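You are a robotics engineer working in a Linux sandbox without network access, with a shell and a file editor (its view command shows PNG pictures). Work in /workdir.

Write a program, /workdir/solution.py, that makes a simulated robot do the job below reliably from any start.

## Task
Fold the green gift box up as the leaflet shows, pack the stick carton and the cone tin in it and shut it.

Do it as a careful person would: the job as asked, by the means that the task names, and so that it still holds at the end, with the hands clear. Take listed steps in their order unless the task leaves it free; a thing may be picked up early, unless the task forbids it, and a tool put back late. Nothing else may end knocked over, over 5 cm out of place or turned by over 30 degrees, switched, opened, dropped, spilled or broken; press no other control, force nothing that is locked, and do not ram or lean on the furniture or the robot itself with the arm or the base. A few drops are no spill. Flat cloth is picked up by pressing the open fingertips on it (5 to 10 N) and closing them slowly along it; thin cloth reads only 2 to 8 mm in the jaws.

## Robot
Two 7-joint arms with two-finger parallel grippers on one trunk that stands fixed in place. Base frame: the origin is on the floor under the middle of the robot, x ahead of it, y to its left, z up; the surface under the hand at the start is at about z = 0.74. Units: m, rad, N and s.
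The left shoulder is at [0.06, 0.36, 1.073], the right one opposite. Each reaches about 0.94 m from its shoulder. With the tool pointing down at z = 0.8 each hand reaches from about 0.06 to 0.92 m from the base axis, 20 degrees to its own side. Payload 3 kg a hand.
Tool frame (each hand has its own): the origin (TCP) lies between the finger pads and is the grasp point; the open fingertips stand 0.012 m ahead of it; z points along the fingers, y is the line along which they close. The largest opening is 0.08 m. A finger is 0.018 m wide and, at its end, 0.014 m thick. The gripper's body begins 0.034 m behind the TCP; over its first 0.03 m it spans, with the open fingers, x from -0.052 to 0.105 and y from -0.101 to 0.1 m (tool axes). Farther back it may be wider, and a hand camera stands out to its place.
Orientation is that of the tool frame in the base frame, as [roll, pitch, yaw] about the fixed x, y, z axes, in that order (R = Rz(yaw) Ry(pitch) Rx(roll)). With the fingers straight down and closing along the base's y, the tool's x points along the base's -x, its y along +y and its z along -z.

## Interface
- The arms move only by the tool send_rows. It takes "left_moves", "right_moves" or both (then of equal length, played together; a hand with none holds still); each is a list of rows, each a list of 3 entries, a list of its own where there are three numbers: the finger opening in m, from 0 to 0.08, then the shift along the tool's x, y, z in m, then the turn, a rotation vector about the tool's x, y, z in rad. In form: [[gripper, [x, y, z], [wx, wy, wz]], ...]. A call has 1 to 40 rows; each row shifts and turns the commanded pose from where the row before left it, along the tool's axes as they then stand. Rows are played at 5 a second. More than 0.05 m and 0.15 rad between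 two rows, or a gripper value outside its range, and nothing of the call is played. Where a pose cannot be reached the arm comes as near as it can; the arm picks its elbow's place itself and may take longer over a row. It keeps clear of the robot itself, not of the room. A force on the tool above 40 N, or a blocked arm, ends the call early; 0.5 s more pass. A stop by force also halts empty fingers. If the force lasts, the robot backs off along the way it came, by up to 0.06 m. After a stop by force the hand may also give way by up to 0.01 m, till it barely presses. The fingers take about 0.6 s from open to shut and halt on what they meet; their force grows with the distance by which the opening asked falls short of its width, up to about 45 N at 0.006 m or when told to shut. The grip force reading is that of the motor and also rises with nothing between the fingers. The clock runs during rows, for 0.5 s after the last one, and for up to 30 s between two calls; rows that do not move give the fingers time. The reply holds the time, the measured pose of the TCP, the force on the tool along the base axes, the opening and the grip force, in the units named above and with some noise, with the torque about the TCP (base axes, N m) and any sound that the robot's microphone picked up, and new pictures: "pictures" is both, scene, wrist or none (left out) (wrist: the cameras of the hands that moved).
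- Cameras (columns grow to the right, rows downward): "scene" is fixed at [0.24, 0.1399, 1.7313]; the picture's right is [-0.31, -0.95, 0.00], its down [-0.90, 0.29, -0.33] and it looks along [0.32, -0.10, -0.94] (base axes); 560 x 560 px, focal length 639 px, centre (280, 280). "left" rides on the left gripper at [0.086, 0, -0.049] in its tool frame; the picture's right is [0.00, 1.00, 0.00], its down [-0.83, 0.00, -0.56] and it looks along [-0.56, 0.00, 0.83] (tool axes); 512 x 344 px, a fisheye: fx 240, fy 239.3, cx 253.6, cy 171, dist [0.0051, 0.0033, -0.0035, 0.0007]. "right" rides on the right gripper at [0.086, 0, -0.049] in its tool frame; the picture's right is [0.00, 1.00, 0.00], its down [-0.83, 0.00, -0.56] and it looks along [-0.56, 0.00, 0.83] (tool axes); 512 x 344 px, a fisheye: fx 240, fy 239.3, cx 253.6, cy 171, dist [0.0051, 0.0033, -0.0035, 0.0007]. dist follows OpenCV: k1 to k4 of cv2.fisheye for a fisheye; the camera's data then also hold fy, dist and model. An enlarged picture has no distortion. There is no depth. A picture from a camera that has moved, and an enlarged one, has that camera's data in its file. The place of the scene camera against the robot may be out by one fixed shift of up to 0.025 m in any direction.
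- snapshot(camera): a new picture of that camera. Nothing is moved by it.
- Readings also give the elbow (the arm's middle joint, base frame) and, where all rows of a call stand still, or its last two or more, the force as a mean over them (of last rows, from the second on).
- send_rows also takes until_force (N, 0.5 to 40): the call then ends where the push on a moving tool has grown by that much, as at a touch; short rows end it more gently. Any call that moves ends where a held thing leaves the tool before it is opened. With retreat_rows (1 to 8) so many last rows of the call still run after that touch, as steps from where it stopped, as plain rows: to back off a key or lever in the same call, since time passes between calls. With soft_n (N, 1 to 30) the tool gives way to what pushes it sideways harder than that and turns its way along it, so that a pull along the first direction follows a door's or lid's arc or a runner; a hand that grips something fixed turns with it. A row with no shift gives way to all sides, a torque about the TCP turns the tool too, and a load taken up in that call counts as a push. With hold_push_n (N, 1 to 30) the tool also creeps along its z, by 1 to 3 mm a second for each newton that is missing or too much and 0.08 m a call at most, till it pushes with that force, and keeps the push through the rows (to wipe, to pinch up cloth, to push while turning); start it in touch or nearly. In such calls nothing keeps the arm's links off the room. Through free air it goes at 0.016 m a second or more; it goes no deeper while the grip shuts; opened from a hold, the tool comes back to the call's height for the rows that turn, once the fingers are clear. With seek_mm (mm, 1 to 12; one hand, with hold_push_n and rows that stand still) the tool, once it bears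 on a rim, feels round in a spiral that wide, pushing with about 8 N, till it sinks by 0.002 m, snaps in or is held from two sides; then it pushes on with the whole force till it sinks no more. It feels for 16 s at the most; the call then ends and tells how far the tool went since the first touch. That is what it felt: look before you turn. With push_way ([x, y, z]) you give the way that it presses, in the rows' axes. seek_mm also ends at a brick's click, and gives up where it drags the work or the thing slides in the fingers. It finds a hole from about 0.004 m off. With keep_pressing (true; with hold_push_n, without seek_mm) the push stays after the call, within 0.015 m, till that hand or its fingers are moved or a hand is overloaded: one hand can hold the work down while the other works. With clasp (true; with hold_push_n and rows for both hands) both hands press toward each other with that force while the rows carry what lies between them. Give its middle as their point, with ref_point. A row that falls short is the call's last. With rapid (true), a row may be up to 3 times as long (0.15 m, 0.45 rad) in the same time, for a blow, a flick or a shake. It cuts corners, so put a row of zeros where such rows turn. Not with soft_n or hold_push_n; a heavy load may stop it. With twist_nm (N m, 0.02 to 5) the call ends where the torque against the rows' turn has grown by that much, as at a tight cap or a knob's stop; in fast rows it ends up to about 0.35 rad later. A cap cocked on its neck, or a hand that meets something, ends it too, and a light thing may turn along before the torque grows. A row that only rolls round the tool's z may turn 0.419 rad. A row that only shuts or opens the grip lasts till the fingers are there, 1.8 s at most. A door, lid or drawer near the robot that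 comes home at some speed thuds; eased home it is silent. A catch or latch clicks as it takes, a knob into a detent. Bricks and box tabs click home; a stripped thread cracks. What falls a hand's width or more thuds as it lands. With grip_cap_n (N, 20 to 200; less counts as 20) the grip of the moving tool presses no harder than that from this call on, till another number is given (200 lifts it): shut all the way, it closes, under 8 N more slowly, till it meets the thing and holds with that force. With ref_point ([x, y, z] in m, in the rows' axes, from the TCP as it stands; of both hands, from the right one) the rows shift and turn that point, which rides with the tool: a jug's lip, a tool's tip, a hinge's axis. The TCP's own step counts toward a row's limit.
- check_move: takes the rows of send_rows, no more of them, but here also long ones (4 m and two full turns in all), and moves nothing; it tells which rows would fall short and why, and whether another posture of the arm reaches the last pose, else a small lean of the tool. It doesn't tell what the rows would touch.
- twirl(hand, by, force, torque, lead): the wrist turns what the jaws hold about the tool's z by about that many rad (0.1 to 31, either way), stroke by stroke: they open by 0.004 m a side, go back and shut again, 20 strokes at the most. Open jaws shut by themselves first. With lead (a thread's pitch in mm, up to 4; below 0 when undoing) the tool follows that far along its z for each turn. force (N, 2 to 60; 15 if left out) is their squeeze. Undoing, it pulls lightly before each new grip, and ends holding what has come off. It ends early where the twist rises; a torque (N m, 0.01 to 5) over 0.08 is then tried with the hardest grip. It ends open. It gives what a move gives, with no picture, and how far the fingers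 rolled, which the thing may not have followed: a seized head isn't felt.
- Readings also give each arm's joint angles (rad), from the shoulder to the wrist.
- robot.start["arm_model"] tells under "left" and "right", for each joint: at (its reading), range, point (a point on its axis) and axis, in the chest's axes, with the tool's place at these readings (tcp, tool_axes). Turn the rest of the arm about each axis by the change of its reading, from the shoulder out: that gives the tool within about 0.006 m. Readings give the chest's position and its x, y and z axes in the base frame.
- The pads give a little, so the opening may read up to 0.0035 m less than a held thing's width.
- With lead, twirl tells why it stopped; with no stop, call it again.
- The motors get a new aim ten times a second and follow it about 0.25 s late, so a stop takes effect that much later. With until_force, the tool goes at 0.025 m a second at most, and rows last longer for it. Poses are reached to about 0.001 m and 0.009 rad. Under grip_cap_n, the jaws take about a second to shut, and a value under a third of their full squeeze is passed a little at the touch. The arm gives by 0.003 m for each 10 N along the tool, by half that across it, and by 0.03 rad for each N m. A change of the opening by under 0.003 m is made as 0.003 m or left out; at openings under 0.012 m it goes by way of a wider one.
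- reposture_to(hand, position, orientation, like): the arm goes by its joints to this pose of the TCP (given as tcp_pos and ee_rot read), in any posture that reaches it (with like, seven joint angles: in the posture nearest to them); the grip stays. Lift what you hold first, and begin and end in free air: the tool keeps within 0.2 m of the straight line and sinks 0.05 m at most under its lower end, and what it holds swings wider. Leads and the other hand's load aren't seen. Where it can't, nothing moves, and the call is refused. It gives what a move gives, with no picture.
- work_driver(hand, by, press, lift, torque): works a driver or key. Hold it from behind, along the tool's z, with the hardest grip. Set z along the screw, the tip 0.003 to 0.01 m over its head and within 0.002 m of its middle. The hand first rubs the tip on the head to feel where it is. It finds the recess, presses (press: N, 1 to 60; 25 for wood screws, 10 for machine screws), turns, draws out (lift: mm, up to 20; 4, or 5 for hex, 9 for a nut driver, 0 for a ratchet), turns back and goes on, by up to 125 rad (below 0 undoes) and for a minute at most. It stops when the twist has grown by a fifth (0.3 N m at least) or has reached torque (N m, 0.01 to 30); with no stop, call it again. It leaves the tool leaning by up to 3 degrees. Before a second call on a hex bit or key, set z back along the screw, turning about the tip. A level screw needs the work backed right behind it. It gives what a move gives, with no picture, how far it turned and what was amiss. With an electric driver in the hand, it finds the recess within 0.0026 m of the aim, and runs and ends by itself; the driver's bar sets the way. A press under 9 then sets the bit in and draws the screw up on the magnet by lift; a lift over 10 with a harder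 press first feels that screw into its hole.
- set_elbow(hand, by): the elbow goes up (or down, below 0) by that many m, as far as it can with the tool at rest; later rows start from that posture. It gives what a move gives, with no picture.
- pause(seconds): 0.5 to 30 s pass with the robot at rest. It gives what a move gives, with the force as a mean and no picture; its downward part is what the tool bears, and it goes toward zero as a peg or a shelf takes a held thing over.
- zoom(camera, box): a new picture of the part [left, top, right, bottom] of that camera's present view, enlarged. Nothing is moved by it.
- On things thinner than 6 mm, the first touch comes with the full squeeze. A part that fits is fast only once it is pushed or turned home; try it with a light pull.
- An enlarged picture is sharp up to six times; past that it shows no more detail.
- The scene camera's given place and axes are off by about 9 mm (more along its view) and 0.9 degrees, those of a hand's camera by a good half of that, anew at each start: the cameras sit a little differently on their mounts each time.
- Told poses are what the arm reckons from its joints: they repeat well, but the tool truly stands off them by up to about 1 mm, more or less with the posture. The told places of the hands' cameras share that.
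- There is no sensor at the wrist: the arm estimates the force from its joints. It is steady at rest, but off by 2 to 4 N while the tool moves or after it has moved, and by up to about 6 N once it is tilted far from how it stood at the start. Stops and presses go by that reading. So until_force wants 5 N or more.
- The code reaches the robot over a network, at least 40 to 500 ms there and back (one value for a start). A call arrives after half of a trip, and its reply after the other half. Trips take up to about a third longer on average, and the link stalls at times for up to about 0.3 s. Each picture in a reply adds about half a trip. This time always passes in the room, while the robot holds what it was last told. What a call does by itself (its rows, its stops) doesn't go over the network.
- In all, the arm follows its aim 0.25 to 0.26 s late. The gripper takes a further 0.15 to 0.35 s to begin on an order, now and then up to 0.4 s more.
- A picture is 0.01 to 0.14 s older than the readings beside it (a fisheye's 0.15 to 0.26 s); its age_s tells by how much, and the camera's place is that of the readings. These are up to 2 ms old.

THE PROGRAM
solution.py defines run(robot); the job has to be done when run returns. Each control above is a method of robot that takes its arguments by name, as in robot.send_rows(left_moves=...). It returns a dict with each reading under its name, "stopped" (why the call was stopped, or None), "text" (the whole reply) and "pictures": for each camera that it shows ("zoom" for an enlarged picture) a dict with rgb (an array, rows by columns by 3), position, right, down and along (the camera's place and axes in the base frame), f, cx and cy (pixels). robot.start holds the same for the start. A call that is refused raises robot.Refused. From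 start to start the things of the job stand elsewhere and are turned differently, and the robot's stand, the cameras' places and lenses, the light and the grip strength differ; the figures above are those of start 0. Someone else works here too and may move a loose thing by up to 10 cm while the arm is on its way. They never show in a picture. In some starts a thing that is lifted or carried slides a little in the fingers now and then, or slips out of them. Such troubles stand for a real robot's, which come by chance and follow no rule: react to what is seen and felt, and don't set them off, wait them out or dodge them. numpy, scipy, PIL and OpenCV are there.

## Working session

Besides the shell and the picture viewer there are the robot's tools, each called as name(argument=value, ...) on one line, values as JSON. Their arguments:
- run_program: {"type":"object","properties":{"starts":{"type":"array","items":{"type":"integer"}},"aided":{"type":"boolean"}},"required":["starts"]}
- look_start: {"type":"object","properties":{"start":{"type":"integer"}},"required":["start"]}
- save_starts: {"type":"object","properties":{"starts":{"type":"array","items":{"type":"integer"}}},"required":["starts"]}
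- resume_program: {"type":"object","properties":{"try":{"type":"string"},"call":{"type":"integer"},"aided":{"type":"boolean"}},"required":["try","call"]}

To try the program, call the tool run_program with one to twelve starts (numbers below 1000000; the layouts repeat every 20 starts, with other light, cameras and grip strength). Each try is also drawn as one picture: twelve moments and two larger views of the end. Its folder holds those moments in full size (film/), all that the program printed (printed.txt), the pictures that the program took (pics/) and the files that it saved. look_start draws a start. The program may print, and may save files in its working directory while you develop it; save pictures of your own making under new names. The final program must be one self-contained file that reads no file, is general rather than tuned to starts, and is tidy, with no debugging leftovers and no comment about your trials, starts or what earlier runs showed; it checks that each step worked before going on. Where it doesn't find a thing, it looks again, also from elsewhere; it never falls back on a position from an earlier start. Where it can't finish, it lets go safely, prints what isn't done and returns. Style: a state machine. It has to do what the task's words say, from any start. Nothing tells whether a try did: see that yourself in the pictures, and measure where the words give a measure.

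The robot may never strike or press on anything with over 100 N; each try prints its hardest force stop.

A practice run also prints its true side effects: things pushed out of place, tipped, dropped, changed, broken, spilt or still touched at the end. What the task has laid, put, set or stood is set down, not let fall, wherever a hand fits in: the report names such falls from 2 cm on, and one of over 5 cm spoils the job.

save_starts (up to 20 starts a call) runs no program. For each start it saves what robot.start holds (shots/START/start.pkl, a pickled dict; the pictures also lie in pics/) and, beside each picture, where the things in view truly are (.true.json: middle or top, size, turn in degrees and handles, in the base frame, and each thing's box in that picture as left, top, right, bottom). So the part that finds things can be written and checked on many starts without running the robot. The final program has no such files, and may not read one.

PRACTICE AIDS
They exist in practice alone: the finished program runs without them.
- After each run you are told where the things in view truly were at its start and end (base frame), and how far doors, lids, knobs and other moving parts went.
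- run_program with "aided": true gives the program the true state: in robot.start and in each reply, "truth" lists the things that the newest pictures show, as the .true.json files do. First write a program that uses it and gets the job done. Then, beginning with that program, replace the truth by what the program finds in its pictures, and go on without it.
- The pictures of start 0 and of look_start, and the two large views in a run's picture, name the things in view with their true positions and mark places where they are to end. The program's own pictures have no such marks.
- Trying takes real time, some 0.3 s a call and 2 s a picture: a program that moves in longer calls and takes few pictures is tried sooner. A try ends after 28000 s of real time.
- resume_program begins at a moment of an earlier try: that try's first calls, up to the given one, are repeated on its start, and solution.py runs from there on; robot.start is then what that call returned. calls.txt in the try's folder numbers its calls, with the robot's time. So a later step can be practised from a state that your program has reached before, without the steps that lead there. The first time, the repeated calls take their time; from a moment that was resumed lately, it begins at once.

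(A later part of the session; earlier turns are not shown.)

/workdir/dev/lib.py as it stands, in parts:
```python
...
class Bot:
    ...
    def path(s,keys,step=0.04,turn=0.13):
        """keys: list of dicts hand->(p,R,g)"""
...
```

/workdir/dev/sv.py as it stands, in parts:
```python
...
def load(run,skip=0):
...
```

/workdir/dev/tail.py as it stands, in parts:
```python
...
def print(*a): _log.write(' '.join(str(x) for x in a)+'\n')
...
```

```bash
cd /workdir && cat > tmp/mont135b.py <<'E'
import glob, json, numpy as np, cv2, os
rows=[]
for d in sorted(glob.glob('runs/135_start*')):
    ps=sorted(glob.glob(d+'/pics/*_left.png')+glob.glob(d+'/pics/*_right.png'))
    last=int(os.path.basename(ps[-1])[:3])
    out=[]
    for p in ps:
        n=int(os.path.basename(p)[:3])
        if n>=last-75:
            j=json.load(open(p[:-4]+'.json'))
            out.append((n,os.path.basename(p)[4],np.round(j['position'],2).tolist()))
    print(d[-3:],last,out[:9])
E
python3 tmp/mont135b.py
```

```text
300 290 [(216, 'l', [0.43, 0.4, 0.99]), (217, 'r', [0.43, -0.28, 0.99]), (220, 'l', [0.69, 0.5, 0.88]), (228, 'l', [0.43, 0.4, 0.99]), (229, 'r', [0.43, -0.28, 0.99]), (231, 'l', [0.45, 0.08, 1.06]), (238, 'r', [0.43, -0.28, 0.99]), (247, 'l', [0.43, 0.4, 0.99]), (248, 'r', [0.43, -0.28, 0.99])]
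301 376 [(302, 'l', [0.37, 0.59, 0.88]), (304, 'l', [0.37, 0.59, 0.98]), (306, 'l', [0.37, 0.59, 0.88]), (315, 'l', [0.43, 0.4, 0.99]), (316, 'r', [0.43, -0.28, 0.99]), (318, 'l', [0.45, 0.09, 1.06]), (324, 'r', [0.43, -0.28, 0.99]), (334, 'l', [0.43, 0.4, 0.99]), (335, 'r', [0.43, -0.28, 0.99])]
304 293 [(218, 'l', [0.42, 0.4, 0.99]), (219, 'r', [0.44, -0.28, 0.99]), (221, 'l', [0.37, 0.55, 0.88]), (229, 'l', [0.42, 0.4, 0.99]), (230, 'r', [0.44, -0.28, 0.99]), (233, 'l', [0.45, 0.08, 1.06]), (239, 'r', [0.44, -0.28, 0.99]), (248, 'l', [0.42, 0.4, 0.99]), (249, 'r', [0.44, -0.28, 0.99])]
305 301 [(229, 'l', [0.43, 0.4, 0.99]), (230, 'r', [0.44, -0.28, 0.99]), (232, 'l', [0.65, 0.5, 0.88]), (240, 'l', [0.43, 0.4, 0.99]), (241, 'r', [0.44, -0.28, 0.99]), (244, 'l', [0.45, 0.08, 1.06]), (250, 'r', [0.44, -0.28, 0.99]), (259, 'l', [0.42, 0.4, 1.0]), (260, 'r', [0.44, -0.28, 0.99])]
307 302 [(228, 'l', [0.43, 0.4, 0.99]), (229, 'r', [0.44, -0.28, 0.99]), (231, 'l', [0.62, 0.5, 0.88]), (240, 'l', [0.43, 0.4, 0.99]), (241, 'r', [0.44, -0.28, 0.99]), (243, 'l', [0.45, 0.09, 1.06]), (249, 'r', [0.44, -0.28, 0.99]), (258, 'l', [0.43, 0.4, 1.0]), (259, 'r', [0.45, -0.28, 0.99])]
310 315 [(242, 'l', [0.43, 0.4, 0.99]), (243, 'r', [0.43, -0.28, 0.99]), (245, 'l', [0.68, 0.5, 0.88]), (254, 'l', [0.43, 0.4, 0.99]), (255, 'r', [0.43, -0.28, 0.99]), (257, 'l', [0.44, 0.08, 1.06]), (263, 'r', [0.43, -0.28, 0.99]), (272, 'l', [0.43, 0.4, 0.99]), (273, 'r', [0.43, -0.28, 0.99])]
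311 313 [(239, 'l', [0.44, 0.4, 0.99]), (240, 'r', [0.43, -0.28, 0.99]), (242, 'l', [0.32, 0.47, 0.88]), (251, 'l', [0.44, 0.4, 0.99]), (252, 'r', [0.43, -0.28, 0.99]), (254, 'l', [0.45, 0.09, 1.06]), (260, 'r', [0.43, -0.28, 0.99]), (269, 'l', [0.44, 0.4, 0.99]), (270, 'r', [0.43, -0.28, 0.99])]
312 302 [(227, 'l', [0.43, 0.4, 0.99]), (228, 'r', [0.43, -0.28, 0.99]), (230, 'l', [0.57, 0.55, 0.88]), (239, 'l', [0.43, 0.4, 0.99]), (240, 'r', [0.43, -0.28, 0.99]), (242, 'l', [0.45, 0.08, 1.06]), (248, 'r', [0.43, -0.28, 0.99]), (257, 'l', [0.43, 0.4, 0.99]), (258, 'r', [0.44, -0.28, 0.99])]
313 329 [(255, 'l', [0.43, 0.4, 0.99]), (256, 'r', [0.44, -0.28, 0.99]), (259, 'l', [0.3, 0.46, 0.88]), (267, 'l', [0.43, 0.4, 0.99]), (268, 'r', [0.44, -0.28, 0.99]), (270, 'l', [0.45, 0.08, 1.05]), (277, 'r', [0.44, -0.28, 0.99]), (286, 'l', [0.43, 0.4, 0.99]), (287, 'r', [0.44, -0.28, 0.99])]
314 329 [(255, 'l', [0.43, 0.4, 0.99]), (256, 'r', [0.43, -0.28, 0.99]), (258, 'l', [0.61, 0.49, 0.88]), (266, 'l', [0.43, 0.4, 1.0]), (267, 'r', [0.43, -0.28, 0.99]), (270, 'l', [0.45, 0.08, 1.06]), (276, 'r', [0.43, -0.28, 0.99]), (285, 'l', [0.43, 0.4, 0.99]), (286, 'r', [0.43, -0.28, 0.99])]
316 353 [(280, 'l', [0.43, 0.4, 0.99]), (281, 'r', [0.45, -0.28, 0.99]), (283, 'l', [0.38, 0.55, 0.88]), (292, 'l', [0.43, 0.4, 0.99]), (293, 'r', [0.45, -0.28, 0.99]), (295, 'l', [0.45, 0.08, 1.06]), (301, 'r', [0.45, -0.28, 0.99]), (310, 'l', [0.43, 0.4, 0.99]), (311, 'r', [0.45, -0.28, 0.99])]
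322 350 [(276, 'l', [0.3, 0.46, 0.88]), (284, 'l', [0.42, 0.39, 0.99]), (285, 'r', [0.45, -0.28, 0.99]), (287, 'l', [0.45, 0.08, 1.06]), (292, 'r', [0.46, 0.04, 1.06]), (298, 'r', [0.46, -0.28, 0.99]), (307, 'l', [0.42, 0.4, 0.99]), (308, 'r', [0.46, -0.28, 0.99]), (312, 'l', [0.42, 0.4, 0.99])]
```

```bash
cd /workdir && cat > tmp/mont135b.py <<'E'
import glob, json, numpy as np, cv2, os
tiles=[]
for d in sorted(glob.glob('runs/135_start*')):
    ps=sorted(glob.glob(d+'/pics/*_left.png')+glob.glob(d+'/pics/*_right.png'))
    pick=None
    for p in ps:
        j=json.load(open(p[:-4]+'.json'))
        x,y,z=j['position']
        if z>1.03 and -0.02<y<0.12 and 0.4<x<0.5: pick=p
    im=cv2.imread(pick)
    cv2.putText(im,d[-3:]+' '+os.path.basename(pick),(5,20),0,0.6,(0,0,255),2)
    tiles.append(im)
cv2.imwrite('tmp/v135b.png',np.vstack([np.hstack(tiles[i:i+3]) for i in range(0,12,3)]))
E
python3 tmp/mont135b.py
```

```text
(no output)
```

View /workdir/tmp/v135b.png

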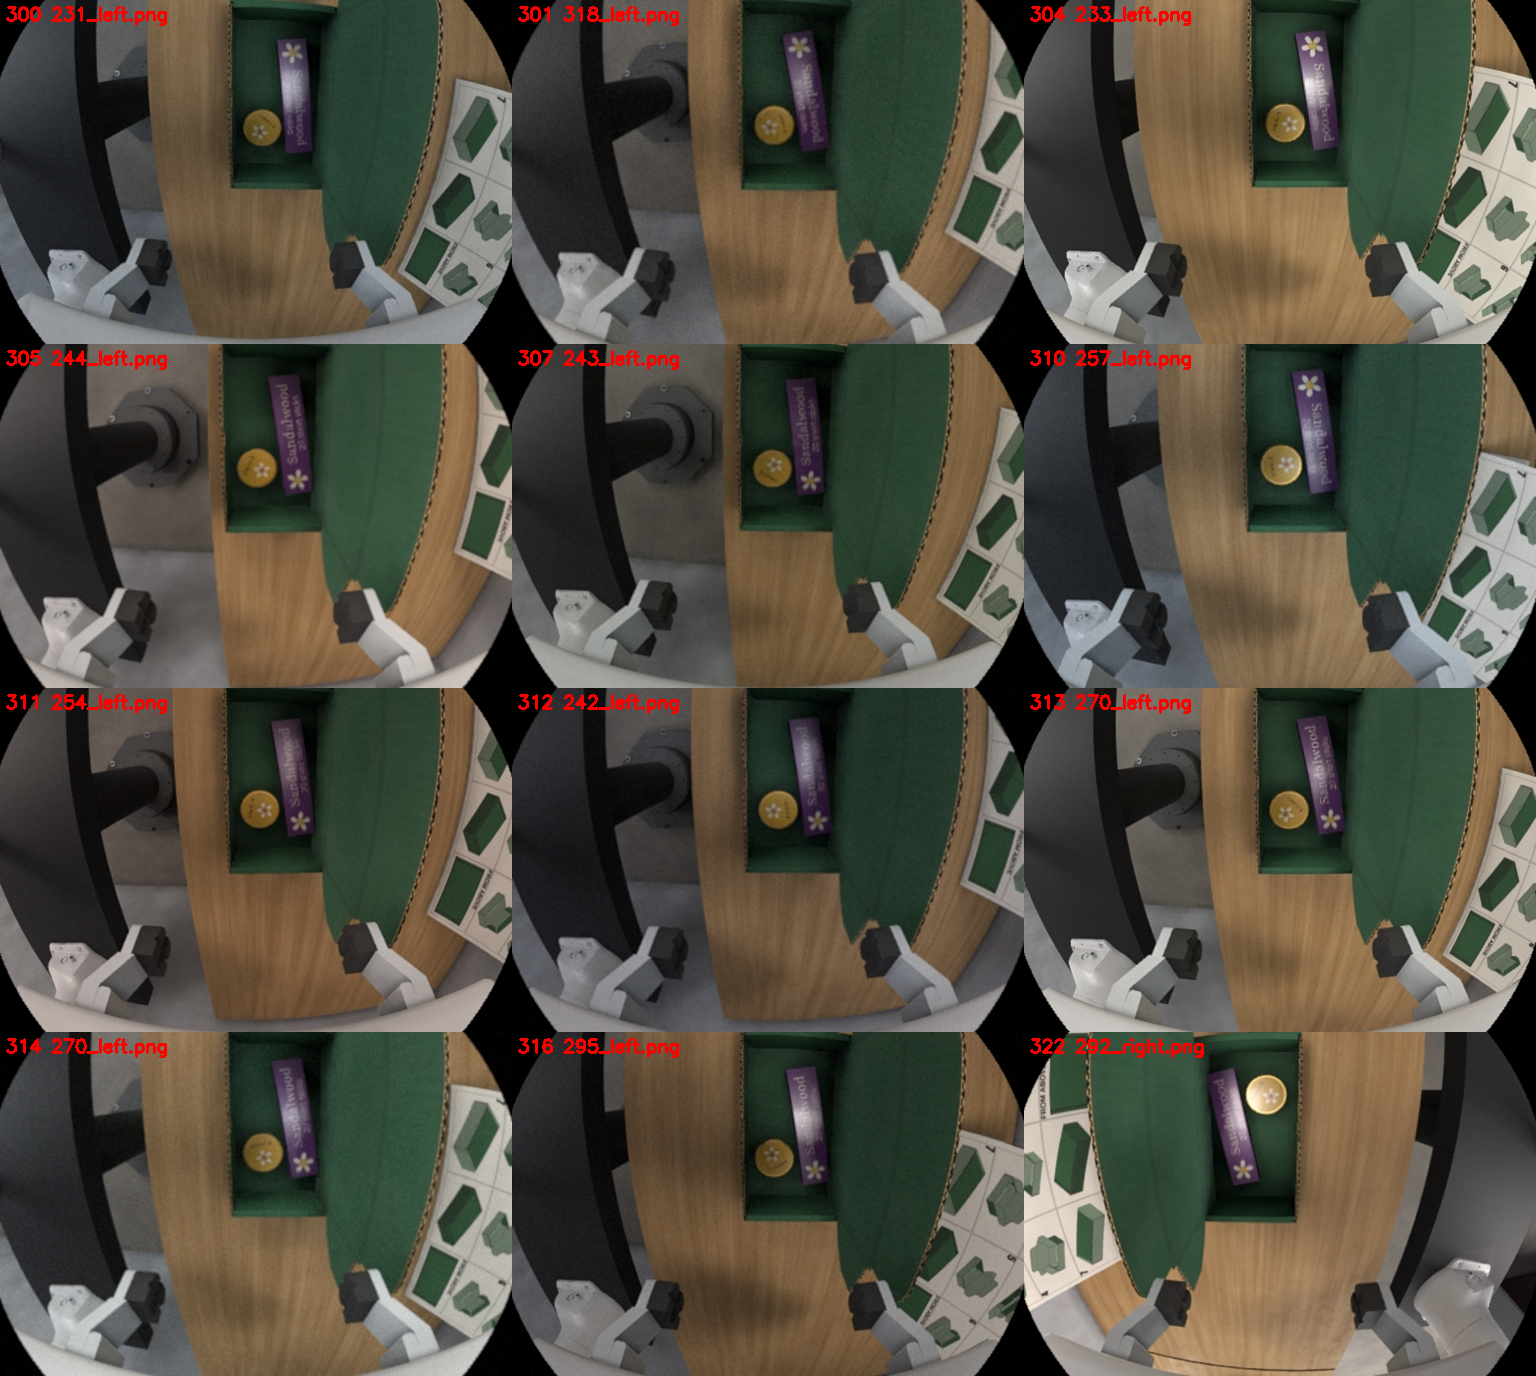

